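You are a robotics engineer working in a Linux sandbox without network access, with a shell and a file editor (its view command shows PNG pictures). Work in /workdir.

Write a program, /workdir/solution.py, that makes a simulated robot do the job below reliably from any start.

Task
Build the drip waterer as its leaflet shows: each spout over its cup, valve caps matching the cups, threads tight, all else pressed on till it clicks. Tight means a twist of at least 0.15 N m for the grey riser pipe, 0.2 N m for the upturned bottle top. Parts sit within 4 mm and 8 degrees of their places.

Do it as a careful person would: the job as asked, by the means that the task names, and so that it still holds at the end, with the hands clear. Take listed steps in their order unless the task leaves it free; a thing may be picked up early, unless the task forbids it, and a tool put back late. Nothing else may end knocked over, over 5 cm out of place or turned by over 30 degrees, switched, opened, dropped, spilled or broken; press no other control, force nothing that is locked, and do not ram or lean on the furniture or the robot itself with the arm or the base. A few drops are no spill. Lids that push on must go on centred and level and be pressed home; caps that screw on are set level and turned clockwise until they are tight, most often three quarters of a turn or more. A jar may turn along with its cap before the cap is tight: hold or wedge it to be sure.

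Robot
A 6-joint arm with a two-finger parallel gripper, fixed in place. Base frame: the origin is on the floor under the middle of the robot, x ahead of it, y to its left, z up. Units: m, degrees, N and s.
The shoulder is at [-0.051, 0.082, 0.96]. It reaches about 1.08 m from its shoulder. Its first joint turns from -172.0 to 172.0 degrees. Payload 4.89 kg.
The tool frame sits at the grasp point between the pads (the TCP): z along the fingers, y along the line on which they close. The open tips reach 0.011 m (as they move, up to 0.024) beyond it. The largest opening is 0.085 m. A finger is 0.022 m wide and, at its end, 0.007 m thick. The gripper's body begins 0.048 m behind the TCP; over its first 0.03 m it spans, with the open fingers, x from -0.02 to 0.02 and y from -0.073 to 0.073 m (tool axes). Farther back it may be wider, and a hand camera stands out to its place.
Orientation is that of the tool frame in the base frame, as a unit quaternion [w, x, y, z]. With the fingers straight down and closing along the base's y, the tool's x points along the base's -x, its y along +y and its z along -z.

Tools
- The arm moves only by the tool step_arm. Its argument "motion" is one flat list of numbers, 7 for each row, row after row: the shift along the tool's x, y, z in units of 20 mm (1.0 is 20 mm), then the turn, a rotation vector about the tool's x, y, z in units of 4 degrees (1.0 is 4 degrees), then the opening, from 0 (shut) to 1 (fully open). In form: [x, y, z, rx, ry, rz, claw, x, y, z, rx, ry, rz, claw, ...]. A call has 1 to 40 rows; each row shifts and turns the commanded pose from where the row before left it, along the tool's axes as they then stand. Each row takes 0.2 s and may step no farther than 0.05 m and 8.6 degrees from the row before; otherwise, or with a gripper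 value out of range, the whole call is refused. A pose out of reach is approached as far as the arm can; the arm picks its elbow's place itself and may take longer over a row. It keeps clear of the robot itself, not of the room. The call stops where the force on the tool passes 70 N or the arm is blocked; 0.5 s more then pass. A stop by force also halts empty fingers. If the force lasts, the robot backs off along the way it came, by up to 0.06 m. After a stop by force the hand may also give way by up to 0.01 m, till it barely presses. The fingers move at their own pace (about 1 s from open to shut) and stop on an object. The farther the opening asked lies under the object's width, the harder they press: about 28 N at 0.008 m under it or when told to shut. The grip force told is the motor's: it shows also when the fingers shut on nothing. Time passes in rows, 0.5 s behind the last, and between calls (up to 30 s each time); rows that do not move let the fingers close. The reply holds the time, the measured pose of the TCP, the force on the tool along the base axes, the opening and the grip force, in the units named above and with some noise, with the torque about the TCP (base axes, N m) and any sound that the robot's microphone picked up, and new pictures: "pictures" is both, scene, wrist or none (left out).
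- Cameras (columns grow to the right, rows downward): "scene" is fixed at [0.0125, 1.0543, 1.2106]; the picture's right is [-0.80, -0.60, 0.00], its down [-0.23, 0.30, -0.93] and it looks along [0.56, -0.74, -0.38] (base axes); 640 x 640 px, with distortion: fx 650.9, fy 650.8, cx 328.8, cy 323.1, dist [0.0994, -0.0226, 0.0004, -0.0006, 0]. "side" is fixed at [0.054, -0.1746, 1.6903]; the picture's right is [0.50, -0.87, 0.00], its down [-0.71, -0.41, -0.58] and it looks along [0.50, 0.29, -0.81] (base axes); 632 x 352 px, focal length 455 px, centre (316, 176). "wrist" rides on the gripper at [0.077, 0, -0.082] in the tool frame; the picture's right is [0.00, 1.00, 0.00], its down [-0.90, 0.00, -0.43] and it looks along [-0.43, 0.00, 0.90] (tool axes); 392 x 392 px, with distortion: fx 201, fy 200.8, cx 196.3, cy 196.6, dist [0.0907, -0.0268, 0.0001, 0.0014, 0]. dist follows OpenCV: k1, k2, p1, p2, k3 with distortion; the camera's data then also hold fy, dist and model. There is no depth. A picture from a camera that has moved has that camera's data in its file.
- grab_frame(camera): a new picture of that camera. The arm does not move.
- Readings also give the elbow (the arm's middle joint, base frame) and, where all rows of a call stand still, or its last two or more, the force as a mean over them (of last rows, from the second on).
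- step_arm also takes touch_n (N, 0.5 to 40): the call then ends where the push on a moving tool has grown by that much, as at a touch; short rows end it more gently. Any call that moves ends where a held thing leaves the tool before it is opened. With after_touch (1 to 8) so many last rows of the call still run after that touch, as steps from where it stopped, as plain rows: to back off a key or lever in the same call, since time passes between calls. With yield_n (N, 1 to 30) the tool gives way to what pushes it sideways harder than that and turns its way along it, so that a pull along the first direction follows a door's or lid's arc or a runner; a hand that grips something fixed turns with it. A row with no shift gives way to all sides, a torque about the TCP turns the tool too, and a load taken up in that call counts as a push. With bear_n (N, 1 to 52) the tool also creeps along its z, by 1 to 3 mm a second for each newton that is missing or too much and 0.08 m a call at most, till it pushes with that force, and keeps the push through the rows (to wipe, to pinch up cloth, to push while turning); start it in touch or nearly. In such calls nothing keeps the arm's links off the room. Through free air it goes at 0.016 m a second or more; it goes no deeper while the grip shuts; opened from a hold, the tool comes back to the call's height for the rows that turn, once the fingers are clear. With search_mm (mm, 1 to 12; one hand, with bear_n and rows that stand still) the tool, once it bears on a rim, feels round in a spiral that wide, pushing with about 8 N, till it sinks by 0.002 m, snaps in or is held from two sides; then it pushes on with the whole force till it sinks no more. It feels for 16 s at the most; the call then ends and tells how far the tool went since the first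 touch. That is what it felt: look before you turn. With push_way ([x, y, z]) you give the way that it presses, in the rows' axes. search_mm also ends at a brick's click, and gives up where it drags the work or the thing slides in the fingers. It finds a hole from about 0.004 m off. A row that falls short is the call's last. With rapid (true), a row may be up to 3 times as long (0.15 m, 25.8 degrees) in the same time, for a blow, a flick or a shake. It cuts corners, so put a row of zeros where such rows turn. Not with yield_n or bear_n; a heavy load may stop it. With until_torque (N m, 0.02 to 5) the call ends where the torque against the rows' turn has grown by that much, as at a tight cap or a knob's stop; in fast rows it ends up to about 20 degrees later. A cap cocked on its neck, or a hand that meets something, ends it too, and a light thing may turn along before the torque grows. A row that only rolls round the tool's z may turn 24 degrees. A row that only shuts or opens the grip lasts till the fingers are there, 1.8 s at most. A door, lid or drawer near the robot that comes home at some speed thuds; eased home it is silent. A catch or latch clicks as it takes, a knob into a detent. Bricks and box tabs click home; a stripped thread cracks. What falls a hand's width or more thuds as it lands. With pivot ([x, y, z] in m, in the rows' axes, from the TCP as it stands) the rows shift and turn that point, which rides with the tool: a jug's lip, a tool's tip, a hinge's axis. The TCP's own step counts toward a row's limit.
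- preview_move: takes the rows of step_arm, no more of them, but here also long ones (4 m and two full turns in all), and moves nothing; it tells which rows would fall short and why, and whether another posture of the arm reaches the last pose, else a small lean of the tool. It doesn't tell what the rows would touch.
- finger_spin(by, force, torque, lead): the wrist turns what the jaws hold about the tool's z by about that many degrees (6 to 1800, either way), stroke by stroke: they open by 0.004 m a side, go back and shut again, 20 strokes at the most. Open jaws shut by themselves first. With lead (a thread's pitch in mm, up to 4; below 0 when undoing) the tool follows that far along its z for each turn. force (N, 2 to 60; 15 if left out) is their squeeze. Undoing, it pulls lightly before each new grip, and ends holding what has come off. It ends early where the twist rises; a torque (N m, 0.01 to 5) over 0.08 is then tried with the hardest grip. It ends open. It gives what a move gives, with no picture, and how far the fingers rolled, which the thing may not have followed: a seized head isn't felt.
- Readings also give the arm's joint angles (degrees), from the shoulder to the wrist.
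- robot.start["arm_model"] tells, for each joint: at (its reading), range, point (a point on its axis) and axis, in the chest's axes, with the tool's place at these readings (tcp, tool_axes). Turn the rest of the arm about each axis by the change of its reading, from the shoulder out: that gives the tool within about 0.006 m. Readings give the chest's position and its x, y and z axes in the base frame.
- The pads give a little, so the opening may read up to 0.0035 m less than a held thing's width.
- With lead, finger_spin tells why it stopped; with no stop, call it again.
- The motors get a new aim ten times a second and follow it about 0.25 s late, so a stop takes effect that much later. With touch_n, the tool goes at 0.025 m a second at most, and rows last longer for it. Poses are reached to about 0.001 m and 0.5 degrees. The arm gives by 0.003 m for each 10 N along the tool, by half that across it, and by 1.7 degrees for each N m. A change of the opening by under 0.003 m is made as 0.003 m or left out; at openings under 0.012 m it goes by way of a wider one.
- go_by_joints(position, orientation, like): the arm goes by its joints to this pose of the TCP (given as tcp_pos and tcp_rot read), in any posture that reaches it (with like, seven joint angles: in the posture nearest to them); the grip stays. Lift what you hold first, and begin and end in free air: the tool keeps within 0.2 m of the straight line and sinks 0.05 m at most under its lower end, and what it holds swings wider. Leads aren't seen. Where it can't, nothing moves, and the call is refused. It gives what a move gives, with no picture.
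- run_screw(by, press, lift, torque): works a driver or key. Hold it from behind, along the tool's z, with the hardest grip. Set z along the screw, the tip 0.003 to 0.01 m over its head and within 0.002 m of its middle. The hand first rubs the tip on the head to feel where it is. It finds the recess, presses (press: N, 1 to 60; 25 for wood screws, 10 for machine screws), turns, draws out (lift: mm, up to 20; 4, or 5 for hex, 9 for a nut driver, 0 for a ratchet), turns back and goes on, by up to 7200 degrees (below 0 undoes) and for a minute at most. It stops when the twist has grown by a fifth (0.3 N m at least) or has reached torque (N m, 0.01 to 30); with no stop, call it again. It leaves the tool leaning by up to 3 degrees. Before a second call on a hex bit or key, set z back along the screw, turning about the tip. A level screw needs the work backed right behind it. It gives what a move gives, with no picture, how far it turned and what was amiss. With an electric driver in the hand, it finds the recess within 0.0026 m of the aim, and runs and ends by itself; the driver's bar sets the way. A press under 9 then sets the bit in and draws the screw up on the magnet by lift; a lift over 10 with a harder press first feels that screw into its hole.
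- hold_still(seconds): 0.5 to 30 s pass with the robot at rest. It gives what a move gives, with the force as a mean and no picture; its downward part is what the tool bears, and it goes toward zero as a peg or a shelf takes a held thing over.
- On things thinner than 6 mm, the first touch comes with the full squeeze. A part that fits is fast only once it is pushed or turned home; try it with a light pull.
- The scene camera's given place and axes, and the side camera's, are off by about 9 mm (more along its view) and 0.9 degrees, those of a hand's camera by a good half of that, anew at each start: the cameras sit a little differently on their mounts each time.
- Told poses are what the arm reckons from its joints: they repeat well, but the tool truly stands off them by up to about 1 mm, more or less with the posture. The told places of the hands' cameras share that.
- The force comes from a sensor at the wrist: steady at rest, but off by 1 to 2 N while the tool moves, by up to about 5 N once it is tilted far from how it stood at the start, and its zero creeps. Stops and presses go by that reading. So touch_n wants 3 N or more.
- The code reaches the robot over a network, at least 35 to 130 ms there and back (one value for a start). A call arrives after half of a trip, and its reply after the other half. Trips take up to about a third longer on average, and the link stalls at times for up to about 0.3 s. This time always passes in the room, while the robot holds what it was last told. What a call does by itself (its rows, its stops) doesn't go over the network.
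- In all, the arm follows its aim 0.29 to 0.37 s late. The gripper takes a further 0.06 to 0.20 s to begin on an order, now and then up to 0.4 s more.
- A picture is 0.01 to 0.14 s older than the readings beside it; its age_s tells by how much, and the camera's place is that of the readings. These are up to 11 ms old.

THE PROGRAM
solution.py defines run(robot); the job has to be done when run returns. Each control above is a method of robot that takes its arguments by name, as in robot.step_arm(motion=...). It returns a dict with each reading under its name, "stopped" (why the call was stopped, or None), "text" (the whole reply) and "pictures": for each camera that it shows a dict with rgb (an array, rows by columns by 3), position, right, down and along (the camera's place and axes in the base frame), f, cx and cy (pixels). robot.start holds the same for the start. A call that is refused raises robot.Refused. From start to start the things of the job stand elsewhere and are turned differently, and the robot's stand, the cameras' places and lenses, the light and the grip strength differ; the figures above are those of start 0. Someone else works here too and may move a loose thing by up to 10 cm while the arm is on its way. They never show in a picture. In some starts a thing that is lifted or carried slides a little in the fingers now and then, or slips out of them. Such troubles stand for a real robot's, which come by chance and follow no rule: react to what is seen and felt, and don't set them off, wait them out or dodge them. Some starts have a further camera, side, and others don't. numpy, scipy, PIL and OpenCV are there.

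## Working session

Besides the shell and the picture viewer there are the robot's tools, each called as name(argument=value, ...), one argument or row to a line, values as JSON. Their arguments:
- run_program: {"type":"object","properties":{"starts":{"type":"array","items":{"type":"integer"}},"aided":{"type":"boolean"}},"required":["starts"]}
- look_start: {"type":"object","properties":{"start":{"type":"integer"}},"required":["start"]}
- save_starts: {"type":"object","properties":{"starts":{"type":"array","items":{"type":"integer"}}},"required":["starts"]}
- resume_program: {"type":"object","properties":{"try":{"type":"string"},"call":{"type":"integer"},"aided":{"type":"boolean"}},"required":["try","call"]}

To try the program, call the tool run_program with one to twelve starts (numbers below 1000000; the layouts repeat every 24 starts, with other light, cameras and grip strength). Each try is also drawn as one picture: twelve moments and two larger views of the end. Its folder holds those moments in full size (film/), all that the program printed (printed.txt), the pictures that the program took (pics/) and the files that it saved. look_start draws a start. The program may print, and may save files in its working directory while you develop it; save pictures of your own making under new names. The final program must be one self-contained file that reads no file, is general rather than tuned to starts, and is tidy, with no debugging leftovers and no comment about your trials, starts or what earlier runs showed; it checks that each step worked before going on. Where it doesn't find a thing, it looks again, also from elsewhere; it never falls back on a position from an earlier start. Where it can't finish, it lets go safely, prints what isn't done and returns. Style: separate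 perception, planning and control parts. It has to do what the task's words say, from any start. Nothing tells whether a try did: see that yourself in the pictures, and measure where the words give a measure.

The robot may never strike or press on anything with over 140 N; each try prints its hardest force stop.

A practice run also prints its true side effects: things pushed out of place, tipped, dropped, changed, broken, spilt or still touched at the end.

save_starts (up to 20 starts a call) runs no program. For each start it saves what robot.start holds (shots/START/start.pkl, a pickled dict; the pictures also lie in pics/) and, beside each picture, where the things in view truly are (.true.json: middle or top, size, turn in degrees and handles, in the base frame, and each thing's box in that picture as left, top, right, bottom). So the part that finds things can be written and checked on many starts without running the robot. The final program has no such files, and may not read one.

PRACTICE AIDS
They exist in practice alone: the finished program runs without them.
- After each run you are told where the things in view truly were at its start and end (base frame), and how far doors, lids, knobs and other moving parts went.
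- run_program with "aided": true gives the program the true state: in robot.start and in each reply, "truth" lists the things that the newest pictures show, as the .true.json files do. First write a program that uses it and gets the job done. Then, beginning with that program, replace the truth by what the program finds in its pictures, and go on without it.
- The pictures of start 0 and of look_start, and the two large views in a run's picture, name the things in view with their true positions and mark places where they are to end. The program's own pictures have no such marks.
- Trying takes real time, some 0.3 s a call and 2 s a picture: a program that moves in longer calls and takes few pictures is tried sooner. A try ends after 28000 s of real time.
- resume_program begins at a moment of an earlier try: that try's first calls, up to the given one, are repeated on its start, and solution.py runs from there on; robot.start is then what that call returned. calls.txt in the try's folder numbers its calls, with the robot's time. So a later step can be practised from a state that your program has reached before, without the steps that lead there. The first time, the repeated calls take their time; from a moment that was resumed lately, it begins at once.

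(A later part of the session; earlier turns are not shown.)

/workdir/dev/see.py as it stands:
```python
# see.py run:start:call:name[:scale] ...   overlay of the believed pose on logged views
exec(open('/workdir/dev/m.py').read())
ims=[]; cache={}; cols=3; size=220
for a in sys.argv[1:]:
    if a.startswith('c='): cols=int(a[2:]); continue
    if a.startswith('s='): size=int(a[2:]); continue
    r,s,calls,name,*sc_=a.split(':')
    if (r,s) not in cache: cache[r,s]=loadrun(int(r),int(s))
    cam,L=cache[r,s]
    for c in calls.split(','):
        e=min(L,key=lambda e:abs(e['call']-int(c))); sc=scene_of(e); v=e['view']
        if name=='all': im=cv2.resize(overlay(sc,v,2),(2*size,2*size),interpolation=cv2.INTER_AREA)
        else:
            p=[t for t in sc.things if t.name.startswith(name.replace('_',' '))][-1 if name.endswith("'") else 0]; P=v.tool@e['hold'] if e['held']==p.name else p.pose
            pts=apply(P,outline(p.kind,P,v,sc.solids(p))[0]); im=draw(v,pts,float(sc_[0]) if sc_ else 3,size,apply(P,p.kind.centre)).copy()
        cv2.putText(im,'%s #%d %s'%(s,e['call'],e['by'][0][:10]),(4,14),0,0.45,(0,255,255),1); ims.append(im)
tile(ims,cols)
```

run_program(
  starts=[108,121,122,125,127,129,130,133,137,141,140,143],
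  aided=true,
)

```text
start 108: the program ran to its end; ended at 1460 s after 760 calls; force stops 0; side effects: none; picture: runs/030_start108/film.png
truly, at the start (base frame, m): slate waterer base middle [0.699, 0.242, 0.749], turned -93.0 degrees; red succulent cup middle [0.524, 0.025, 0.757], turned 116.0 degrees; orange strainer middle [0.542, 0.581, 0.74], turned 128.0 degrees; blue succulent cup middle [0.571, -0.127, 0.757], turned 129.0 degrees; white succulent cup middle [0.5, 0.466, 0.757], turned -151.0 degrees; yellow succulent cup middle [0.65, 0.578, 0.757], turned -62.0 degrees; blue valve cap middle [0.791, 0.486, 0.73], turned -76.0 degrees; yellow valve cap middle [0.481, 0.305, 0.73], turned 129.0 degrees; copper spout middle [0.849, -0.089, 0.787], turned 177.0 degrees; copper spout middle [0.789, -0.086, 0.787], turned 177.0 degrees; copper spout middle [0.909, -0.092, 0.787], turned 177.0 degrees; white valve cap middle [0.55, 0.268, 0.73], turned 59.0 degrees; copper spout middle [0.969, -0.095, 0.787], turned 177.0 degrees; black drain cap middle [0.554, 0.361, 0.73], turned 140.0 degrees; grey riser pipe middle [0.653, 0.492, 0.735], turned 174.0 degrees; red valve cap middle [0.54, 0.109, 0.73], turned 77.0 degrees
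truly, at the end (base frame, m): slate waterer base middle [0.699, 0.242, 0.749], turned -93.0 degrees; red succulent cup middle [0.655, 0.336, 0.775], turned -152.0 degrees; orange strainer middle [0.765, 0.404, 0.87], turned 67.0 degrees; blue succulent cup middle [0.647, 0.186, 0.775], turned -152.0 degrees; white succulent cup middle [0.641, 0.111, 0.775], turned -152.0 degrees; yellow succulent cup middle [0.65, 0.261, 0.775], turned -151.0 degrees; blue valve cap middle [0.752, 0.184, 0.775], turned -121.0 degrees; yellow valve cap middle [0.756, 0.259, 0.775], turned 125.0 degrees; copper spout middle [0.69, 0.263, 0.82], turned -93.0 degrees; copper spout middle [0.694, 0.338, 0.82], turned -94.0 degrees; copper spout middle [0.685, 0.188, 0.82], turned -94.0 degrees; white valve cap middle [0.747, 0.109, 0.775], turned 46.0 degrees; copper spout middle [0.681, 0.113, 0.82], turned -92.0 degrees; black drain cap middle [0.744, 0.061, 0.774], turned 115.0 degrees; grey riser pipe middle [0.765, 0.404, 0.819], turned -63.0 degrees; red valve cap middle [0.761, 0.334, 0.775], turned 90.0 degrees
END [] robot 1460s real 1190s cpu 94s pics 186

start 121: the program ran to its end; ended at 1490 s after 753 calls; force stops 0; side effects: none; picture: runs/030_start121/film.png
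truly, at the start (base frame, m): slate waterer base middle [0.651, 0.246, 0.749], turned -91.0 degrees; red succulent cup middle [0.522, -0.132, 0.757], turned -153.0 degrees; orange strainer middle [0.429, 0.573, 0.74], turned 70.0 degrees; blue succulent cup middle [0.449, 0.191, 0.757], turned 63.0 degrees; white succulent cup middle [0.466, 0.458, 0.757], turned -97.0 degrees; yellow succulent cup middle [0.512, 0.581, 0.757], turned -143.0 degrees; blue valve cap middle [0.441, 0.681, 0.73], turned 64.0 degrees; yellow valve cap middle [0.852, 0.271, 0.73], turned -131.0 degrees; copper spout middle [0.727, -0.105, 0.787], turned 148.0 degrees; copper spout middle [0.676, -0.073, 0.787], turned 148.0 degrees; copper spout middle [0.777, -0.137, 0.787], turned 148.0 degrees; white valve cap middle [0.462, 0.291, 0.73], turned -9.0 degrees; copper spout middle [0.828, -0.169, 0.787], turned 148.0 degrees; black drain cap middle [0.814, 0.192, 0.73], turned 52.0 degrees; grey riser pipe middle [0.593, 0.544, 0.735], turned 68.0 degrees; red valve cap middle [0.781, 0.254, 0.73], turned -118.0 degrees
truly, at the end (base frame, m): slate waterer base middle [0.651, 0.246, 0.749], turned -91.0 degrees; red succulent cup middle [0.603, 0.338, 0.775], turned -152.0 degrees; orange strainer middle [0.711, 0.411, 0.87], turned 49.0 degrees; blue succulent cup middle [0.6, 0.187, 0.775], turned -150.0 degrees; white succulent cup middle [0.6, 0.113, 0.775], turned -150.0 degrees; yellow succulent cup middle [0.602, 0.263, 0.775], turned -151.0 degrees; blue valve cap middle [0.706, 0.19, 0.775], turned 14.0 degrees; yellow valve cap middle [0.708, 0.265, 0.775], turned -163.0 degrees; copper spout middle [0.641, 0.267, 0.82], turned -91.0 degrees; copper spout middle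 [0.64, 0.192, 0.82], turned -93.0 degrees; copper spout middle [0.643, 0.341, 0.82], turned -91.0 degrees; white valve cap middle [0.705, 0.115, 0.775], turned -32.0 degrees; copper spout middle [0.638, 0.117, 0.82], turned -92.0 degrees; black drain cap middle [0.704, 0.067, 0.774], turned 52.0 degrees; grey riser pipe middle [0.711, 0.41, 0.819], turned 141.0 degrees; red valve cap middle [0.709, 0.34, 0.775], turned -110.0 degrees
END [] robot 1490s real 1302s cpu 139s pics 177

start 122: the program ran to its end; ended at 1413 s after 753 calls; force stops 0; side effects: none; picture: runs/030_start122/film.png
truly, at the start (base frame, m): slate waterer base middle [0.618, 0.296, 0.749], turned -83.0 degrees; red succulent cup middle [0.447, 0.191, 0.757], turned -38.0 degrees; orange strainer middle [0.502, 0.607, 0.728], turned -98.0 degrees; blue succulent cup middle [0.515, -0.005, 0.757], turned 77.0 degrees; white succulent cup middle [0.448, 0.535, 0.757], turned 58.0 degrees; yellow succulent cup middle [0.439, 0.369, 0.757], turned 142.0 degrees; blue valve cap middle [0.621, 0.709, 0.73], turned 19.0 degrees; yellow valve cap middle [0.413, 0.03, 0.73], turned 16.0 degrees; copper spout middle [0.699, -0.033, 0.787], turned 164.0 degrees; copper spout middle [0.642, -0.016, 0.787], turned 164.0 degrees; copper spout middle [0.757, -0.05, 0.787], turned 164.0 degrees; white valve cap middle [0.835, 0.296, 0.73], turned 113.0 degrees; copper spout middle [0.814, -0.067, 0.787], turned 164.0 degrees; black drain cap middle [0.418, 0.095, 0.73], turned 8.0 degrees; grey riser pipe middle [0.463, 0.701, 0.735], turned -86.0 degrees; red valve cap middle [0.764, 0.312, 0.73], turned -146.0 degrees
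truly, at the end (base frame, m): slate waterer base middle [0.618, 0.296, 0.749], turned -82.0 degrees; red succulent cup middle [0.556, 0.38, 0.775], turned -144.0 degrees; orange strainer middle [0.653, 0.467, 0.87], turned -86.0 degrees; blue succulent cup middle [0.576, 0.23, 0.775], turned -141.0 degrees; white succulent cup middle [0.586, 0.156, 0.775], turned -142.0 degrees; yellow succulent cup middle [0.566, 0.305, 0.775], turned -141.0 degrees; blue valve cap middle [0.681, 0.249, 0.775], turned -32.0 degrees; yellow valve cap middle [0.671, 0.323, 0.775], turned 61.0 degrees; copper spout middle [0.615, 0.239, 0.82], turned -80.0 degrees; copper spout middle [0.625, 0.166, 0.82], turned -82.0 degrees; copper spout middle [0.605, 0.315, 0.82], turned -83.0 degrees; white valve cap middle [0.691, 0.175, 0.775], turned 108.0 degrees; copper spout middle [0.595, 0.389, 0.82], turned -82.0 degrees; black drain cap middle [0.697, 0.127, 0.774], turned 15.0 degrees; grey riser pipe middle [0.652, 0.467, 0.819], turned -34.0 degrees; red valve cap middle [0.661, 0.398, 0.775], turned -138.0 degrees
END [] robot 1413s real 1212s cpu 78s pics 152

start 125: the program ran to its end; ended at 1363 s after 723 calls; force stops 0; side effects: none; picture: runs/030_start125/film.png
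truly, at the start (base frame, m): slate waterer base middle [0.665, 0.255, 0.749], turned -87.0 degrees; red succulent cup middle [0.547, -0.015, 0.757], turned 21.0 degrees; orange strainer middle [0.673, 0.638, 0.745], turned -170.0 degrees; blue succulent cup middle [0.497, 0.135, 0.757], turned -40.0 degrees; white succulent cup middle [0.46, 0.302, 0.757], turned 63.0 degrees; yellow succulent cup middle [0.447, 0.593, 0.757], turned -126.0 degrees; blue valve cap middle [0.53, 0.416, 0.73], turned 48.0 degrees; yellow valve cap middle [0.486, 0.475, 0.73], turned -163.0 degrees; copper spout middle [0.762, -0.11, 0.787], turned 176.0 degrees; copper spout middle [0.702, -0.106, 0.787], turned 176.0 degrees; copper spout middle [0.822, -0.114, 0.787], turned 176.0 degrees; white valve cap middle [0.446, 0.406, 0.73], turned -20.0 degrees; copper spout middle [0.882, -0.118, 0.787], turned 176.0 degrees; black drain cap middle [0.539, 0.212, 0.73], turned -67.0 degrees; grey riser pipe middle [0.596, 0.571, 0.735], turned 62.0 degrees; red valve cap middle [0.537, 0.342, 0.73], turned -146.0 degrees
truly, at the end (base frame, m): slate waterer base middle [0.665, 0.255, 0.749], turned -87.0 degrees; red succulent cup middle [0.612, 0.343, 0.775], turned -146.0 degrees; orange strainer middle [0.927, 0.055, 0.728], turned -88.0 degrees; blue succulent cup middle [0.619, 0.193, 0.775], turned -144.0 degrees; white succulent cup middle [0.623, 0.119, 0.775], turned -149.0 degrees; yellow succulent cup middle [0.615, 0.268, 0.775], turned -147.0 degrees; blue valve cap middle [0.723, 0.203, 0.775], turned 20.0 degrees; yellow valve cap middle [0.72, 0.278, 0.775], turned 175.0 degrees; copper spout middle [0.653, 0.275, 0.82], turned -87.0 degrees; copper spout middle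 [0.65, 0.349, 0.82], turned -87.0 degrees; copper spout middle [0.657, 0.2, 0.82], turned -88.0 degrees; white valve cap middle [0.727, 0.128, 0.775], turned -49.0 degrees; copper spout middle [0.661, 0.124, 0.82], turned -86.0 degrees; black drain cap middle [0.73, 0.08, 0.774], turned -79.0 degrees; grey riser pipe middle [0.713, 0.423, 0.819], turned 153.0 degrees; red valve cap middle [0.716, 0.353, 0.775], turned -100.0 degrees
END [] robot 1363s real 1117s cpu 73s pics 168

start 127: the program ran to its end; ended at 1215 s after 634 calls; force stops 0; side effects: none; picture: runs/030_start127/film.png
truly, at the start (base frame, m): slate waterer base middle [0.555, 0.25, 0.749], turned -90.0 degrees; red succulent cup middle [0.317, 0.05, 0.757], turned -80.0 degrees; orange strainer middle [0.476, 0.531, 0.74], turned 138.0 degrees; blue succulent cup middle [0.389, -0.126, 0.757], turned 25.0 degrees; white succulent cup middle [0.462, 0.601, 0.757], turned 1.0 degrees; yellow succulent cup middle [0.338, 0.47, 0.757], turned 172.0 degrees; blue valve cap middle [0.412, 0.39, 0.73], turned 173.0 degrees; yellow valve cap middle [0.424, 0.045, 0.73], turned -125.0 degrees; copper spout middle [0.582, -0.123, 0.787], turned -150.0 degrees; copper spout middle [0.53, -0.153, 0.787], turned -150.0 degrees; copper spout middle [0.635, -0.094, 0.787], turned -150.0 degrees; white valve cap middle [0.749, 0.288, 0.73], turned 64.0 degrees; copper spout middle [0.687, -0.064, 0.787], turned -150.0 degrees; black drain cap middle [0.395, 0.136, 0.73], turned 71.0 degrees; grey riser pipe middle [0.394, 0.279, 0.735], turned 164.0 degrees; red valve cap middle [0.418, 0.207, 0.73], turned -156.0 degrees
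truly, at the end (base frame, m): slate waterer base middle [0.555, 0.25, 0.749], turned -90.0 degrees; red succulent cup middle [0.505, 0.341, 0.775], turned -153.0 degrees; orange strainer middle [0.612, 0.416, 0.87], turned 117.0 degrees; blue succulent cup middle [0.505, 0.19, 0.775], turned -149.0 degrees; white succulent cup middle [0.505, 0.115, 0.775], turned -154.0 degrees; yellow succulent cup middle [0.505, 0.266, 0.775], turned -150.0 degrees; blue valve cap middle [0.611, 0.195, 0.775], turned 144.0 degrees; yellow valve cap middle [0.611, 0.27, 0.775], turned -93.0 degrees; copper spout middle [0.544, 0.195, 0.82], turned -90.0 degrees; copper spout middle [0.544, 0.12, 0.82], turned -90.0 degrees; copper spout middle [0.545, 0.269, 0.82], turned -89.0 degrees; white valve cap middle [0.611, 0.12, 0.775], turned -1.0 degrees; copper spout middle [0.545, 0.345, 0.82], turned -89.0 degrees; black drain cap middle [0.611, 0.072, 0.774], turned 77.0 degrees; grey riser pipe middle [0.611, 0.415, 0.819], turned -46.0 degrees; red valve cap middle [0.611, 0.345, 0.775], turned -157.0 degrees
END [] robot 1215s real 1016s cpu 66s pics 150

start 129: the program ran to its end; ended at 2319 s after 1378 calls; force stops 0; side effects: none; picture: runs/030_start129/film.png
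truly, at the start (base frame, m): slate waterer base middle [0.648, 0.169, 0.749], turned -92.0 degrees; red succulent cup middle [0.487, -0.084, 0.757], turned -81.0 degrees; orange strainer middle [0.56, 0.598, 0.74], turned -174.0 degrees; blue succulent cup middle [0.476, -0.194, 0.757], turned -115.0 degrees; white succulent cup middle [0.568, 0.491, 0.757], turned 126.0 degrees; yellow succulent cup middle [0.455, 0.559, 0.757], turned 80.0 degrees; blue valve cap middle [0.523, 0.409, 0.73], turned 176.0 degrees; yellow valve cap middle [0.821, 0.172, 0.73], turned 69.0 degrees; copper spout middle [0.692, -0.166, 0.787], turned -180.0 degrees; copper spout middle [0.632, -0.166, 0.787], turned -180.0 degrees; copper spout middle [0.752, -0.166, 0.787], turned -180.0 degrees; white valve cap middle [0.492, 0.267, 0.73], turned -8.0 degrees; copper spout middle [0.812, -0.165, 0.787], turned -180.0 degrees; black drain cap middle [0.405, 0.28, 0.73], turned -28.0 degrees; grey riser pipe middle [0.427, 0.343, 0.735], turned 8.0 degrees; red valve cap middle [0.479, 0.115, 0.73], turned 116.0 degrees
truly, at the end (base frame, m): slate waterer base middle [0.648, 0.169, 0.749], turned -92.0 degrees; red succulent cup middle [0.544, -0.357, 0.757], turned -39.0 degrees; orange strainer middle [0.56, 0.598, 0.74], turned -174.0 degrees; blue succulent cup middle [0.476, -0.194, 0.757], turned -115.0 degrees; white succulent cup middle [0.568, 0.491, 0.757], turned 126.0 degrees; yellow succulent cup middle [0.455, 0.559, 0.757], turned 80.0 degrees; blue valve cap middle [0.523, 0.409, 0.73], turned 176.0 degrees; yellow valve cap middle [0.821, 0.172, 0.73], turned 69.0 degrees; copper spout middle [0.692, -0.166, 0.787], turned -180.0 degrees; copper spout middle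 [0.632, -0.166, 0.787], turned -180.0 degrees; copper spout middle [0.752, -0.166, 0.787], turned -180.0 degrees; white valve cap middle [0.492, 0.267, 0.73], turned -8.0 degrees; copper spout middle [0.812, -0.165, 0.787], turned -180.0 degrees; black drain cap middle [0.405, 0.28, 0.73], turned -28.0 degrees; grey riser pipe middle [0.427, 0.343, 0.735], turned 8.0 degrees; red valve cap middle [0.479, 0.115, 0.73], turned 116.0 degrees
END ['red cup', 'yellow cup', 'blue cup', 'white cup', 'red valve cap', 'yellow valve cap', 'blue valve cap', 'white valve cap', "red cup's spout", "yellow cup's spout", "blue cup's spout", "white cup's spout", 'drain cap', 'riser pipe', 'strainer', 'bottle top', 'lid'] robot 2319s real 1940s cpu 485s pics 421

start 130: the program ran to its end; ended at 1376 s after 753 calls; force stops 0; side effects: none; picture: runs/030_start130/film.png
truly, at the start (base frame, m): slate waterer base middle [0.583, 0.233, 0.749], turned -95.0 degrees; red succulent cup middle [0.407, 0.098, 0.757], turned 136.0 degrees; orange strainer middle [0.463, 0.397, 0.74], turned -78.0 degrees; blue succulent cup middle [0.447, -0.116, 0.757], turned 114.0 degrees; white succulent cup middle [0.406, 0.522, 0.757], turned 152.0 degrees; yellow succulent cup middle [0.458, 0.62, 0.757], turned -169.0 degrees; blue valve cap middle [0.362, 0.285, 0.73], turned -25.0 degrees; yellow valve cap middle [0.401, 0.331, 0.73], turned 149.0 degrees; copper spout middle [0.613, -0.112, 0.787], turned -172.0 degrees; copper spout middle [0.553, -0.12, 0.787], turned -172.0 degrees; copper spout middle [0.672, -0.104, 0.787], turned -172.0 degrees; white valve cap middle [0.745, 0.263, 0.73], turned 48.0 degrees; copper spout middle [0.732, -0.095, 0.787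], turned -172.0 degrees; black drain cap middle [0.779, 0.116, 0.73], turned 46.0 degrees; grey riser pipe middle [0.664, 0.48, 0.735], turned -27.0 degrees; red valve cap middle [0.413, 0.194, 0.73], turned 14.0 degrees
truly, at the end (base frame, m): slate waterer base middle [0.584, 0.233, 0.749], turned -95.0 degrees; red succulent cup middle [0.541, 0.329, 0.775], turned -157.0 degrees; orange strainer middle [0.654, 0.392, 0.87], turned -91.0 degrees; blue succulent cup middle [0.529, 0.178, 0.775], turned -156.0 degrees; white succulent cup middle [0.523, 0.103, 0.775], turned -152.0 degrees; yellow succulent cup middle [0.536, 0.253, 0.775], turned -151.0 degrees; blue valve cap middle [0.635, 0.174, 0.775], turned -44.0 degrees; yellow valve cap middle [0.641, 0.248, 0.775], turned 131.0 degrees; copper spout middle [0.568, 0.179, 0.82], turned -95.0 degrees; copper spout middle [0.562, 0.105, 0.82], turned -95.0 degrees; copper spout middle [0.575, 0.254, 0.82], turned -96.0 degrees; white valve cap middle [0.628, 0.099, 0.775], turned 28.0 degrees; copper spout middle [0.582, 0.329, 0.82], turned -95.0 degrees; black drain cap middle [0.624, 0.051, 0.774], turned 41.0 degrees; grey riser pipe middle [0.654, 0.393, 0.819], turned 137.0 degrees; red valve cap middle [0.648, 0.323, 0.775], turned 21.0 degrees
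END [] robot 1376s real 1143s cpu 70s pics 171

start 133: the program ran to its end; ended at 1250 s after 665 calls; force stops 0; side effects: none; picture: runs/030_start133/film.png
truly, at the start (base frame, m): slate waterer base middle [0.613, 0.295, 0.749], turned -91.0 degrees; red succulent cup middle [0.437, 0.051, 0.757], turned 147.0 degrees; orange strainer middle [0.493, 0.633, 0.74], turned -151.0 degrees; blue succulent cup middle [0.436, -0.16, 0.757], turned 136.0 degrees; white succulent cup middle [0.348, 0.413, 0.757], turned -113.0 degrees; yellow succulent cup middle [0.382, 0.613, 0.757], turned -162.0 degrees; blue valve cap middle [0.439, 0.413, 0.73], turned -94.0 degrees; yellow valve cap middle [0.573, 0.052, 0.73], turned -62.0 degrees; copper spout middle [0.62, -0.079, 0.787], turned -178.0 degrees; copper spout middle [0.56, -0.081, 0.787], turned -178.0 degrees; copper spout middle [0.68, -0.078, 0.787], turned -178.0 degrees; white valve cap middle [0.383, 0.21, 0.73], turned 82.0 degrees; copper spout middle [0.74, -0.076, 0.787], turned -178.0 degrees; black drain cap middle [0.46, 0.229, 0.73], turned 105.0 degrees; grey riser pipe middle [0.464, 0.321, 0.735], turned 80.0 degrees; red valve cap middle [0.47, 0.179, 0.73], turned 71.0 degrees
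truly, at the end (base frame, m): slate waterer base middle [0.613, 0.295, 0.749], turned -91.0 degrees; red succulent cup middle [0.566, 0.386, 0.775], turned -152.0 degrees; orange strainer middle [0.672, 0.458, 0.87], turned -175.0 degrees; blue succulent cup middle [0.562, 0.236, 0.775], turned -150.0 degrees; white succulent cup middle [0.561, 0.162, 0.775], turned -151.0 degrees; yellow succulent cup middle [0.565, 0.312, 0.775], turned -151.0 degrees; blue valve cap middle [0.668, 0.239, 0.775], turned -111.0 degrees; yellow valve cap middle [0.669, 0.314, 0.775], turned -36.0 degrees; copper spout middle [0.601, 0.24, 0.82], turned -92.0 degrees; copper spout middle [0.6, 0.166, 0.82], turned -92.0 degrees; copper spout middle [0.603, 0.315, 0.82], turned -91.0 degrees; white valve cap middle [0.667, 0.164, 0.775], turned 67.0 degrees; copper spout middle [0.604, 0.39, 0.82], turned -91.0 degrees; black drain cap middle [0.666, 0.116, 0.774], turned 61.0 degrees; grey riser pipe middle [0.672, 0.459, 0.819], turned 179.0 degrees; red valve cap middle [0.671, 0.389, 0.775], turned 97.0 degrees
END [] robot 1250s real 1051s cpu 76s pics 157

start 137: the program ran to its end; ended at 1213 s after 652 calls; force stops 0; side effects: none; picture: runs/030_start137/film.png
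truly, at the start (base frame, m): slate waterer base middle [0.564, 0.295, 0.749], turned -92.0 degrees; red succulent cup middle [0.392, 0.275, 0.757], turned 160.0 degrees; orange strainer middle [0.464, 0.533, 0.74], turned -3.0 degrees; blue succulent cup middle [0.411, 0.041, 0.757], turned -124.0 degrees; white succulent cup middle [0.385, 0.529, 0.757], turned -147.0 degrees; yellow succulent cup middle [0.478, 0.795, 0.757], turned 112.0 degrees; blue valve cap middle [0.32, 0.674, 0.73], turned 106.0 degrees; yellow valve cap middle [0.317, 0.191, 0.73], turned -29.0 degrees; copper spout middle [0.592, -0.051, 0.787], turned -170.0 degrees; copper spout middle [0.533, -0.061, 0.787], turned -170.0 degrees; copper spout middle [0.651, -0.04, 0.787], turned -170.0 degrees; white valve cap middle [0.31, 0.13, 0.73], turned 102.0 degrees; copper spout middle [0.711, -0.03, 0.787], turned -170.0 degrees; black drain cap middle [0.757, 0.268, 0.73], turned -101.0 degrees; grey riser pipe middle [0.594, 0.805, 0.735], turned 158.0 degrees; red valve cap middle [0.515, 0.575, 0.73], turned 103.0 degrees
truly, at the end (base frame, m): slate waterer base middle [0.564, 0.295, 0.749], turned -92.0 degrees; red succulent cup middle [0.517, 0.387, 0.775], turned -152.0 degrees; orange strainer middle [0.626, 0.458, 0.87], turned -23.0 degrees; blue succulent cup middle [0.513, 0.237, 0.775], turned -151.0 degrees; white succulent cup middle [0.509, 0.163, 0.775], turned -153.0 degrees; yellow succulent cup middle [0.515, 0.312, 0.775], turned -150.0 degrees; blue valve cap middle [0.618, 0.238, 0.775], turned 57.0 degrees; yellow valve cap middle [0.621, 0.313, 0.775], turned -21.0 degrees; copper spout middle [0.551, 0.24, 0.82], turned -92.0 degrees; copper spout middle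 [0.549, 0.165, 0.82], turned -92.0 degrees; copper spout middle [0.554, 0.316, 0.82], turned -94.0 degrees; white valve cap middle [0.615, 0.163, 0.775], turned 98.0 degrees; copper spout middle [0.557, 0.39, 0.82], turned -92.0 degrees; black drain cap middle [0.613, 0.115, 0.774], turned -116.0 degrees; grey riser pipe middle [0.626, 0.458, 0.819], turned 123.0 degrees; red valve cap middle [0.624, 0.388, 0.775], turned 141.0 degrees
END [] robot 1213s real 1022s cpu 62s pics 155

start 141: the program ran to its end; ended at 1513 s after 803 calls; force stops 0; side effects: none; picture: runs/030_start141/film.png
truly, at the start (base frame, m): slate waterer base middle [0.555, 0.35, 0.749], turned -90.0 degrees; red succulent cup middle [0.348, 0.159, 0.757], turned 12.0 degrees; orange strainer middle [0.532, 0.774, 0.74], turned -139.0 degrees; blue succulent cup middle [0.36, -0.045, 0.757], turned 172.0 degrees; white succulent cup middle [0.402, 0.589, 0.757], turned -149.0 degrees; yellow succulent cup middle [0.513, 0.648, 0.757], turned -109.0 degrees; blue valve cap middle [0.348, 0.27, 0.73], turned 57.0 degrees; yellow valve cap middle [0.444, 0.28, 0.73], turned 99.0 degrees; copper spout middle [0.606, -0.015, 0.787], turned 177.0 degrees; copper spout middle [0.546, -0.012, 0.787], turned 177.0 degrees; copper spout middle [0.665, -0.019, 0.787], turned 177.0 degrees; white valve cap middle [0.376, 0.513, 0.73], turned -31.0 degrees; copper spout middle [0.725, -0.022, 0.787], turned 177.0 degrees; black drain cap middle [0.693, 0.216, 0.73], turned 135.0 degrees; grey riser pipe middle [0.387, 0.447, 0.735], turned 4.0 degrees; red valve cap middle [0.393, 0.678, 0.73], turned -71.0 degrees
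truly, at the end (base frame, m): slate waterer base middle [0.554, 0.35, 0.749], turned -90.0 degrees; red succulent cup middle [0.505, 0.441, 0.775], turned -148.0 degrees; orange strainer middle [0.611, 0.515, 0.87], turned -162.0 degrees; blue succulent cup middle [0.505, 0.29, 0.775], turned -150.0 degrees; white succulent cup middle [0.505, 0.215, 0.775], turned -149.0 degrees; yellow succulent cup middle [0.505, 0.365, 0.775], turned -150.0 degrees; blue valve cap middle [0.611, 0.295, 0.775], turned 56.0 degrees; yellow valve cap middle [0.61, 0.37, 0.775], turned -52.0 degrees; copper spout middle [0.544, 0.295, 0.82], turned -90.0 degrees; copper spout middle [0.544, 0.22, 0.82], turned -89.0 degrees; copper spout middle [0.544, 0.369, 0.82], turned -88.0 degrees; white valve cap middle [0.611, 0.22, 0.776], turned -63.0 degrees; copper spout middle [0.544, 0.445, 0.82], turned -89.0 degrees; black drain cap middle [0.611, 0.172, 0.775], turned 108.0 degrees; grey riser pipe middle [0.61, 0.515, 0.819], turned -164.0 degrees; red valve cap middle [0.61, 0.445, 0.775], turned -99.0 degrees
END [] robot 1513s real 1246s cpu 91s pics 188

start 140: the program ran to its end; ended at 1768 s after 919 calls; force stops 0; side effects: none; picture: runs/030_start140/film.png
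truly, at the start (base frame, m): slate waterer base middle [0.612, 0.348, 0.749], turned -178.0 degrees; red succulent cup middle [0.327, 0.436, 0.757], turned 75.0 degrees; orange strainer middle [0.397, 0.594, 0.74], turned 77.0 degrees; blue succulent cup middle [0.397, -0.037, 0.757], turned -163.0 degrees; white succulent cup middle [0.33, 0.554, 0.757], turned -66.0 degrees; yellow succulent cup middle [0.39, 0.896, 0.757], turned 16.0 degrees; blue valve cap middle [0.544, 0.584, 0.73], turned 26.0 degrees; yellow valve cap middle [0.498, 0.588, 0.73], turned -15.0 degrees; copper spout middle [0.588, 0.106, 0.787], turned -164.0 degrees; copper spout middle [0.53, 0.089, 0.787], turned -164.0 degrees; copper spout middle [0.645, 0.123, 0.787], turned -164.0 degrees; white valve cap middle [0.259, 0.703, 0.73], turned -128.0 degrees; copper spout middle [0.703, 0.14, 0.787], turned -164.0 degrees; black drain cap middle [0.274, 0.084, 0.73], turned 89.0 degrees; grey riser pipe middle [0.42, 0.806, 0.735], turned 7.0 degrees; red valve cap middle [0.318, 0.35, 0.73], turned 55.0 degrees
truly, at the end (base frame, m): slate waterer base middle [0.575, 0.346, 0.749], turned -179.0 degrees; red succulent cup middle [0.665, 0.398, 0.775], turned 120.0 degrees; orange strainer middle [0.741, 0.293, 0.87], turned 39.0 degrees; blue succulent cup middle [0.514, 0.394, 0.775], turned 121.0 degrees; white succulent cup middle [0.439, 0.393, 0.775], turned 121.0 degrees; yellow succulent cup middle [0.589, 0.395, 0.775], turned 124.0 degrees; blue valve cap middle [0.521, 0.288, 0.775], turned 28.0 degrees; yellow valve cap middle [0.596, 0.29, 0.775], turned 0.0 degrees; copper spout middle [0.595, 0.357, 0.82], turned -179.0 degrees; copper spout middle [0.669, 0.358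, 0.82], turned -178.0 degrees; copper spout middle [0.52, 0.355, 0.82], turned -178.0 degrees; white valve cap middle [0.446, 0.286, 0.775], turned -144.0 degrees; copper spout middle [0.445, 0.353, 0.82], turned -179.0 degrees; black drain cap middle [0.399, 0.285, 0.774], turned 17.0 degrees; grey riser pipe middle [0.741, 0.293, 0.819], turned -96.0 degrees; red valve cap middle [0.671, 0.292, 0.775], turned 59.0 degrees
END [] robot 1768s real 1430s cpu 114s pics 207

start 143: the program ran to its end; ended at 1455 s after 744 calls; force stops 0; side effects: none; picture: runs/030_start143/film.png
truly, at the start (base frame, m): slate waterer base middle [0.723, 0.199, 0.749], turned -177.0 degrees; red succulent cup middle [0.474, 0.038, 0.757], turned 12.0 degrees; orange strainer middle [0.512, 0.526, 0.728], turned 74.0 degrees; blue succulent cup middle [0.46, -0.062, 0.757], turned 147.0 degrees; white succulent cup middle [0.442, 0.557, 0.757], turned -141.0 degrees; yellow succulent cup middle [0.519, 0.41, 0.757], turned -26.0 degrees; blue valve cap middle [0.721, 0.449, 0.73], turned 98.0 degrees; yellow valve cap middle [0.801, 0.077, 0.73], turned 128.0 degrees; copper spout middle [0.667, -0.051, 0.787], turned -179.0 degrees; copper spout middle [0.607, -0.052, 0.787], turned -179.0 degrees; copper spout middle [0.727, -0.05, 0.787], turned -179.0 degrees; white valve cap middle [0.517, 0.502, 0.73], turned -8.0 degrees; copper spout middle [0.787, -0.049, 0.787], turned -179.0 degrees; black drain cap middle [0.697, 0.324, 0.73], turned 35.0 degrees; grey riser pipe middle [0.638, 0.427, 0.735], turned 103.0 degrees; red valve cap middle [0.507, 0.634, 0.73], turned -162.0 degrees
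truly, at the end (base frame, m): slate waterer base middle [0.687, 0.197, 0.749], turned -178.0 degrees; red succulent cup middle [0.776, 0.249, 0.775], turned 122.0 degrees; orange strainer middle [0.853, 0.147, 0.87], turned -108.0 degrees; blue succulent cup middle [0.626, 0.245, 0.775], turned 120.0 degrees; white succulent cup middle [0.551, 0.242, 0.775], turned 122.0 degrees; yellow succulent cup middle [0.701, 0.247, 0.775], turned 122.0 degrees; blue valve cap middle [0.634, 0.139, 0.775], turned 38.0 degrees; yellow valve cap middle [0.709, 0.142, 0.775], turned 101.0 degrees; copper spout middle [0.557, 0.203, 0.82], turned -178.0 degrees; copper spout middle [0.632, 0.206, 0.82], turned -178.0 degrees; copper spout middle [0.707, 0.208, 0.82], turned -178.0 degrees; white valve cap middle [0.559, 0.136, 0.775], turned -146.0 degrees; copper spout middle [0.782, 0.211, 0.82], turned -178.0 degrees; black drain cap middle [0.511, 0.135, 0.774], turned 96.0 degrees; grey riser pipe middle [0.854, 0.147, 0.819], turned -146.0 degrees; red valve cap middle [0.784, 0.145, 0.775], turned 50.0 degrees
END [] robot 1455s real 1278s cpu 157s pics 175
```

```bash
cd /workdir && sed -n '/===== strainer/,/===== lid/p' runs/030_start125/debug.txt | grep -v "stroke\|twist" | cut -c1-170 | head -60; echo; head -50 runs/030_start129/debug.txt | cut -c1-200
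```

```text
  1074s #589 ===== strainer
  1085s #598 confirm strainer 0.75 moved [0.0018 0.0004 0.0006] ERR [-0.   0.7 -0.4] tilt 3/4
  1091s #600 grasp (0.033, 0.0035, 0.008, 0, None) 0
  1091s #601 checked 0.57 0.58 0.2
  1091s #601 check strainer [0. 0. 0.] ERR [-0.   0.7 -0.4] tilt 3/4
  1104s #609 checked 0.54 0.62 0.5
  1104s #609 check base [0.5 0.  0. ] ERR [ 0.8 -0.2  0.1] tilt 0/0 yaw -0.3
  1115s #612 lowered [-0.5 -0.4 -0.1] [1.0, 0.0, 1.8]
  1118s #615 checked 0.43 0.44 0.6
  1118s #615 check strainer [0. 0. 0.] ERR [ 0.2  0.3 -0.4] tilt 0/0
  1118s #615 ===== bottle top
  1130s #624 confirm bottle top 0.78 moved [-0.0001  0.      0.    ] 
  1135s #626 grasp (0.085, 0.016, 0.008, -45, None) 0.13297555361654645
  1135s #627 checked 0.66 0.8 0.7
  1135s #627 check bottle top [-0.4 -0.4  0. ] 
  1151s #635 check base [0. 0. 0.] ERR [ 0.3 -0.2  0.1] tilt 0/0 yaw -0.2
  1156s #637 lowered [-0.4 -0.2 29.5] [1.9, -0.9, 3.8]
  1162s #640 lowered [-0.7 -0.  24.9] [2.6, -0.7, 3.2]
  1163s #642 TEXT heard: thud, thud
  1170s #643 lowered [ 1.   0.  12.2] [2.7, -0.6, 4.8]
  1178s #646 lowered [-1.8  0.3  9. ] [-1.2, -1.6, 4.2]
  1269s #665 TEXT stopped in row 23: the torque grew by the amount asked; the commanded pose is now the measured one
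  1297s #683 checked 0.56 0.59 0.7
  1297s #683 check bottle top [0. 0. 0.] 
  1297s #683 ===== lid

  0s #0 ===== survey
  76s #62 survey [('base', 0.46, 'ERR [7.9 6.9 2.7] tilt 0/0 yaw -0.4'), ('leaflet', 0.7, ''), ('spout rack', 0.73, ''), ('block', 0.72, ''), ('red cup', 0.46, 'ERR [7.8 5.9 2.7] tilt 0/0 yaw -0.2'), 
  103s #71 confirm red valve cap 0.31 moved [ 0.0022 -0.0003  0.    ] ERR [7.7 7.7 3.2] tilt 0/0
  103s #71 ends 0.2 0.12
  103s #71 ends 0.2 0.2
  103s #71 ends 0.2 0.18
  103s #71 ends 0.2 0.02
  103s #71 ends 0.2 0.02
  103s #71 ends 0.2 0.02
  103s #71 ends 0.2 0.02
  103s #71 searched for red valve cap 0.32 [[0.0, 0.0, 1.0], [0.487, 0.123, 0.723]]
  119s #80 ends 0.2 0.12
  119s #80 confirm red valve cap 0.32 moved [-0.0004 -0.0002  0.    ] ERR [7.1 7.4 3.2] tilt 0/0
  119s #80 ends 0.2 0.12
  119s #80 ends 0.2 0.01
  119s #80 ends 0.2 0.02
  119s #80 ends 0.2 0.03
  119s #80 ends 0.2 0.02
  119s #80 ends 0.2 0.02
  119s #80 ends 0.2 0.02
  119s #80 ends 0.2 0.01
  119s #80 ends 0.2 0.2
  119s #80 ends 0.2 0.02
  119s #80 ends 0.2 0.02
  119s #80 ends 0.2 0.02
  119s #80 searched for red valve cap 0.26 [[0.0, 0.0, 1.0], [0.491, 0.11, 0.723]]
  137s #89 ends 0.2 0.01
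  137s #89 confirm red valve cap 0.28 moved [-0.0002 -0.0002  0.    ] ERR [11.3 -5.1  3.2] tilt 0/0
  137s #89 ends 0.2 0.1
  137s #89 ends 0.18 0.06
  137s #89 ends 0.2 -0.02
  137s #89 ends 0.2 0.0
  137s #89 ends 0.2 0.0
  137s #89 ends 0.08 0.2
  137s #89 ends 0.2 0.1
  154s #98 ends 0.2 0.06
  154s #98 ends 0.2 0.2
  154s #98 ends 0.2 0.2
  154s #98 ends 0.2 0.2
  154s #98 ends 0.2 0.2
  154s #98 ends 0.2 0.1
  154s #98 ends 0.2 0.1
  154s #98 ends 0.2 0.1
  154s #98 ends 0.2 0.1
  154s #98 ends 0.2 0.11
  154s #98 ends 0.2 0.1
  154s #98 searched for red valve cap 0.37 [[0.0, 0.0, 1.0], [0.469, 0.118, 0.723]]
  174s #107 ends 0.2 0.2
  174s #107 confirm red valve cap 0.39 moved [0.0046 0.0058 0.    ] ERR [-5.1  8.5  3.2] tilt 0/0
  174s #107 ends 0.07 0.2
```

```bash
cd /workdir && ls runs/030_start125/film; sed -n 633,648p runs/030_start125/calls.txt; for f in runs/02[3-8]_*/debug.txt runs/030*/debug.txt; do sed -n '/===== bottle top/,/===== lid/p' $f | grep "lowered\|thud" | sed 's/.*lowered \[\(.*\)\] \[.*/\1/' | awk '{printf "%s ", $NF} END{printf "| "}'; done; python dev/see.py 30:125:635:all:2
```

```text
00_0s.png
01_39s.png
02_88s.png
03_156s.png
04_224s.png
05_324s.png
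06_459s.png
07_643s.png
08_843s.png
09_1042s.png
10_1218s.png
11_1363s.png
633 1142.9 s preview_move
634 1150.7 s step_arm
635 1150.8 s grab_frame
636 1152.1 s step_arm
637 1156.3 s step_arm
638 1157.4 s step_arm
639 1158.7 s step_arm
640 1161.7 s step_arm
641 1162.7 s step_arm
642 1163.8 s step_arm
643 1169.7 s step_arm
644 1171.2 s step_arm
645 1172.2 s step_arm
646 1178.2 s step_arm
647 1179.9 s step_arm
648 1181.9 s step_arm
28.4 9.6 | 29.4 9.8 | | 32.1 24.2 11.9 11. | 30.6 9.6 | 28.1 9.5 | 28.6 9.6 | 29.3 9.9 | 28.5 9.8 | 28.1 9.8 | 28.5 10.1 | 28.9 11.6 11.7 11.9 11.8 12. 12. 12.2 15. 15.2 15. 12.5 15.4 15.4 15.5 15.3 15.6 15.3 15.4 15.2 15.5 15.3 31.2 9.8 | 29. 10. | 29.6 9.7 | -0.7 29.2 12.5 9.6 | 28.1 9.6 | 29.6 11. | 28.3 9.9 | 28.6 9.8 | 28.7 10.1 | 23. 5.4 | | 28.2 9.8 | 0.1 29.4 12.6 9.8 | 28. 9.7 | 29. 9.6 | 29.1 12.2 12.1 9.6 | 0.3 28.5 10. | 30. 9.8 | 28.5 9.8 | 28. 10.1 | 28.5 10. | 28.9 9.8 | 29.7 9.8 | one 29.7 9.5 | 28.3 9.8 | 29. 9.6 | 29.5 24.9 thud 12.2 9. | 28.5 9.6 | | 29.6 9.9 | 28.7 9.8 | 0.3 28.8 9.9 | 28.8 9.8 | 27.8 9.9 | 29.2 10.2 | 
```

View /workdir/v/a.png

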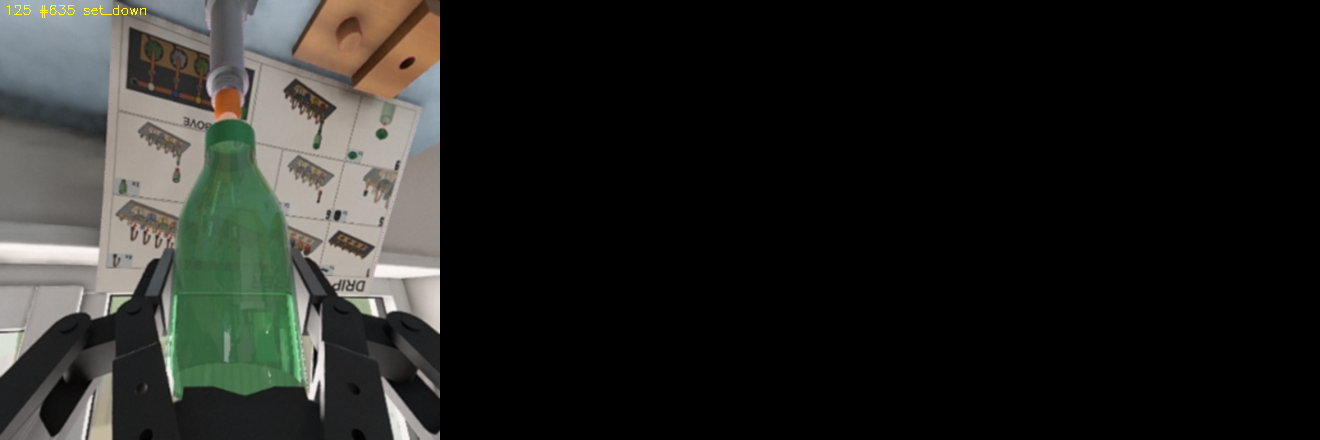

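```bash
cd /workdir && cat dev/t5.py; sed -n 1,110p src/d_view.py
```

```text
exec(open('/workdir/dev/m.py').read())
exec(open('/workdir/dev/hooks.py').read().split('def true_centre')[1].join(['def true_centre','']).split('class Spy')[0])
for a in sys.argv[1:]:
    r,s=map(int,a.split(':'))
    cam,L=loadrun(r,s); n=[i for i,e in enumerate(L) if e['poses'][4] is not None][0]
    TRUTH=[t for e in L[:n] for t in e['truth']]
    V=[e['view'] for e in L[:n]]; sc=Scene(); sc.level,sc.low,sc.high=L[n]['table']; sc.base.pose=L[n]['poses'][0]; sc.base.quality=sc.quality(sc.base,sc.base.pose,sc.views_of(sc.base,sc.base.pose,V))
    t0=time.time(); sc.find_things(V); print(s,'%.0fs'%(time.time()-t0),' '.join('%s %.2f'%(t.name.split()[-1][:3],t.quality) for t in sc.things),'block yaw',round(heading(sc.block.pose[:3,0])))
    for t in sc.parts:
        e=ERR(t,t.pose)
        if e and (e=='NONE' or max(abs(float(x)) for x in e.split('[')[1].split(']')[0].split())>2.5): print('    ',t.name,e)


# ======================================================================================
# Perception
# ======================================================================================

TABLE_RGB = np.array([0.665, 0.75, 0.833])

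# Hue, saturation and brightness (the table's is 0.83) as (low, high, softness), in light balanced on the table.
COLOURS = {
    "table": ((198, 220, 8), (0.16, 0.32, 0.04), (0.3, 9, 0.15)),
    "red": ((346, 367, 8), (0.38, 1, 0.15), (0.2, 9, 0.1)),
    "orange": ((18, 30, 6), (0.58, 1, 0.2), (0.68, 9, 0.2)),
    "yellow": ((43, 68, 4), (0.27, 1, 0.1), (0.25, 9, 0.1)),
    "green": ((115, 172, 15), (0.2, 1, 0.08), (0.33, 9, 0.12)),
    "blue": ((213, 232, 5), (0.46, 1, 0.14), (0.2, 9, 0.1)),
    "white": ((0, 360, 1), (0, 0.11, 0.05), (0.6, 9, 0.3)),
    "grey": ((0, 360, 1), (0, 0.12, 0.04), (0.35, 0.8, 0.15)),
    "steel": ((0, 360, 1), (0, 0.13, 0.04), (0, 9, 0.1)),
    "paper": ((0, 360, 1), (0, 0.12, 0.04), (0.2, 9, 0.15)),
    "black": ((0, 360, 1), (0, 0.5, 0.15), (0, 0.36, 0.22)),
    "slate": ((0, 360, 1), (0, 0.15, 0.06), (0.2, 0.52, 0.12)),
    "plant": ((0, 360, 1), (0, 1, 0.1), (0, 0.38, 0.18)),
    "tray": ((28, 38, 4), (0.27, 0.55, 0.1), (0.7, 9, 0.2)),
    "wood": ((12, 27, 4), (0.25, 0.7, 0.1), (0.3, 9, 0.15)),
    "brass": ((35, 55, 8), (0.25, 1, 0.15), (0.2, 9, 0.1)),
    "copper": ((14, 28, 6), (0.3, 1, 0.15), (0.3, 9, 0.1)),
}


def told_pose(picture):
    u, _, vt = np.linalg.svd(np.array([picture["right"], picture["down"], picture["along"]], float).T)
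    pose = shift(*picture["position"])
    pose[:3, :3] = u @ vt
    return pose


def sample(image, pixels, interpolation=cv2.INTER_LINEAR):
    """The image's values at a grid or a list of pixels."""
    count = pixels.size // 2
    grid = np.resize(pixels.astype(np.float32), (count // 256 + 1, 256, 2))
    values = cv2.remap(image, grid, None, interpolation, borderMode=cv2.BORDER_REPLICATE)
    return values.reshape(-1, *image.shape[2:])[:count].reshape(pixels.shape[:-1] + image.shape[2:])


class Camera:
    """The wrist camera: its lens, and what is learnt about its mount and its colours."""

    def __init__(self, picture):
        self.matrix = np.array([[picture["f"], 0, picture["cx"]], [0, picture.get("fy", picture["f"]), picture["cy"]],
                                [0, 0, 1]], float)
        self.distortion = np.array(picture.get("dist", np.zeros(5)), float)
        self.size = np.array(picture["rgb"].shape[1::-1])
        self.correction = np.eye(4)
        self.table_tints = []

    def pixels(self, points):
        """Where points of the camera's frame show; those far outside the view go far outside the picture."""
        depth = np.maximum(points[..., 2], 1e-4)
        x, y = points[..., 0] / depth, points[..., 1] / depth
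        r2 = np.minimum(x * x + y * y, 2.5)
        k1, k2, p1, p2, k3 = self.distortion
        gain = 1 + r2 * (k1 + r2 * (k2 + r2 * k3))
        u, v = x * gain + 2 * p1 * x * y + p2 * (r2 + 2 * x * x), y * gain + p1 * (r2 + 2 * y * y) + 2 * p2 * x * y
        pixels = np.stack([u, v], axis=-1) * self.matrix.diagonal()[:2] + self.matrix[:2, 2]
        return np.where((r2 < 2.5)[..., None], pixels, -1000.0)

    def inside(self, pixels, border=4):
        return ((pixels > border) & (pixels < self.size - 1 - border)).all(axis=-1)

    @functools.lru_cache(maxsize=None)
    def past_hand(self, opening_mm):
        """A mask of the pixels that surely look past the gripper."""
        grid = np.stack(np.meshgrid(*(np.linspace(0, n - 1, n // 4) for n in self.size)), axis=-1)
        rays = cv2.undistortPoints(grid.reshape(-1, 1, 2), self.matrix, self.distortion).reshape(-1, 2)
        far = apply(CAMERA_MOUNT, 0.2 * np.c_[rays, np.ones(len(rays))])
        hidden = hand_solids(opening_mm).grown(0.005).hide(far, CAMERA_MOUNT[:3, 3])
        return cv2.resize((~hidden).reshape(grid.shape[:2]).astype(np.float32), tuple(self.size))


class View:
    """One picture of the wrist camera."""

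    def __init__(self, camera, picture, opening):
        self.camera, self.told, self.opening_mm = camera, told_pose(picture), round(opening * 1000)
        self.tool = self.told @ inverse(CAMERA_MOUNT)
        self.hand = hand_solids(self.opening_mm).grown(0.0012).moved(self.tool)
        self.rgb = picture["rgb"]
        small = cv2.resize(self.rgb, None, fx=0.25, fy=0.25, interpolation=cv2.INTER_AREA).astype(np.float32) + 1
        self.light, self.tints = small[..., 1], np.log(small / small[..., 1:2])
        self.note_table_tint()

    def table_pixels(self, tint):
        return (np.linalg.norm(self.tints - tint, axis=2) < 0.05) & (self.light > 60)

    def note_table_tint(self):
        """The table is the bluest of the large faces."""
        blueness = np.where(self.light > 60, self.tints[..., 2] - self.tints[..., 0], -1)
        table = np.abs(blueness - np.percentile(blueness, 92)) < 0.02
        for _ in range(3):
            table = self.table_pixels(np.median(self.tints[table], axis=0)) if table.any() else table
        if table.mean() > 0.15 or not self.camera.table_tints:
            self.camera.table_tints.append(np.median(self.tints[table], axis=0))

    def gains(self):
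        """A coarse map of the gains that give the table its known colour, in light and in shade."""
        tint = np.median(self.camera.table_tints, axis=0)
        table = cv2.erode(self.table_pixels(tint).astype(np.float32), np.ones((3, 3)))
        light = (np.sum(table * self.light) + 50 * 180) / (table.sum() + 50)
```

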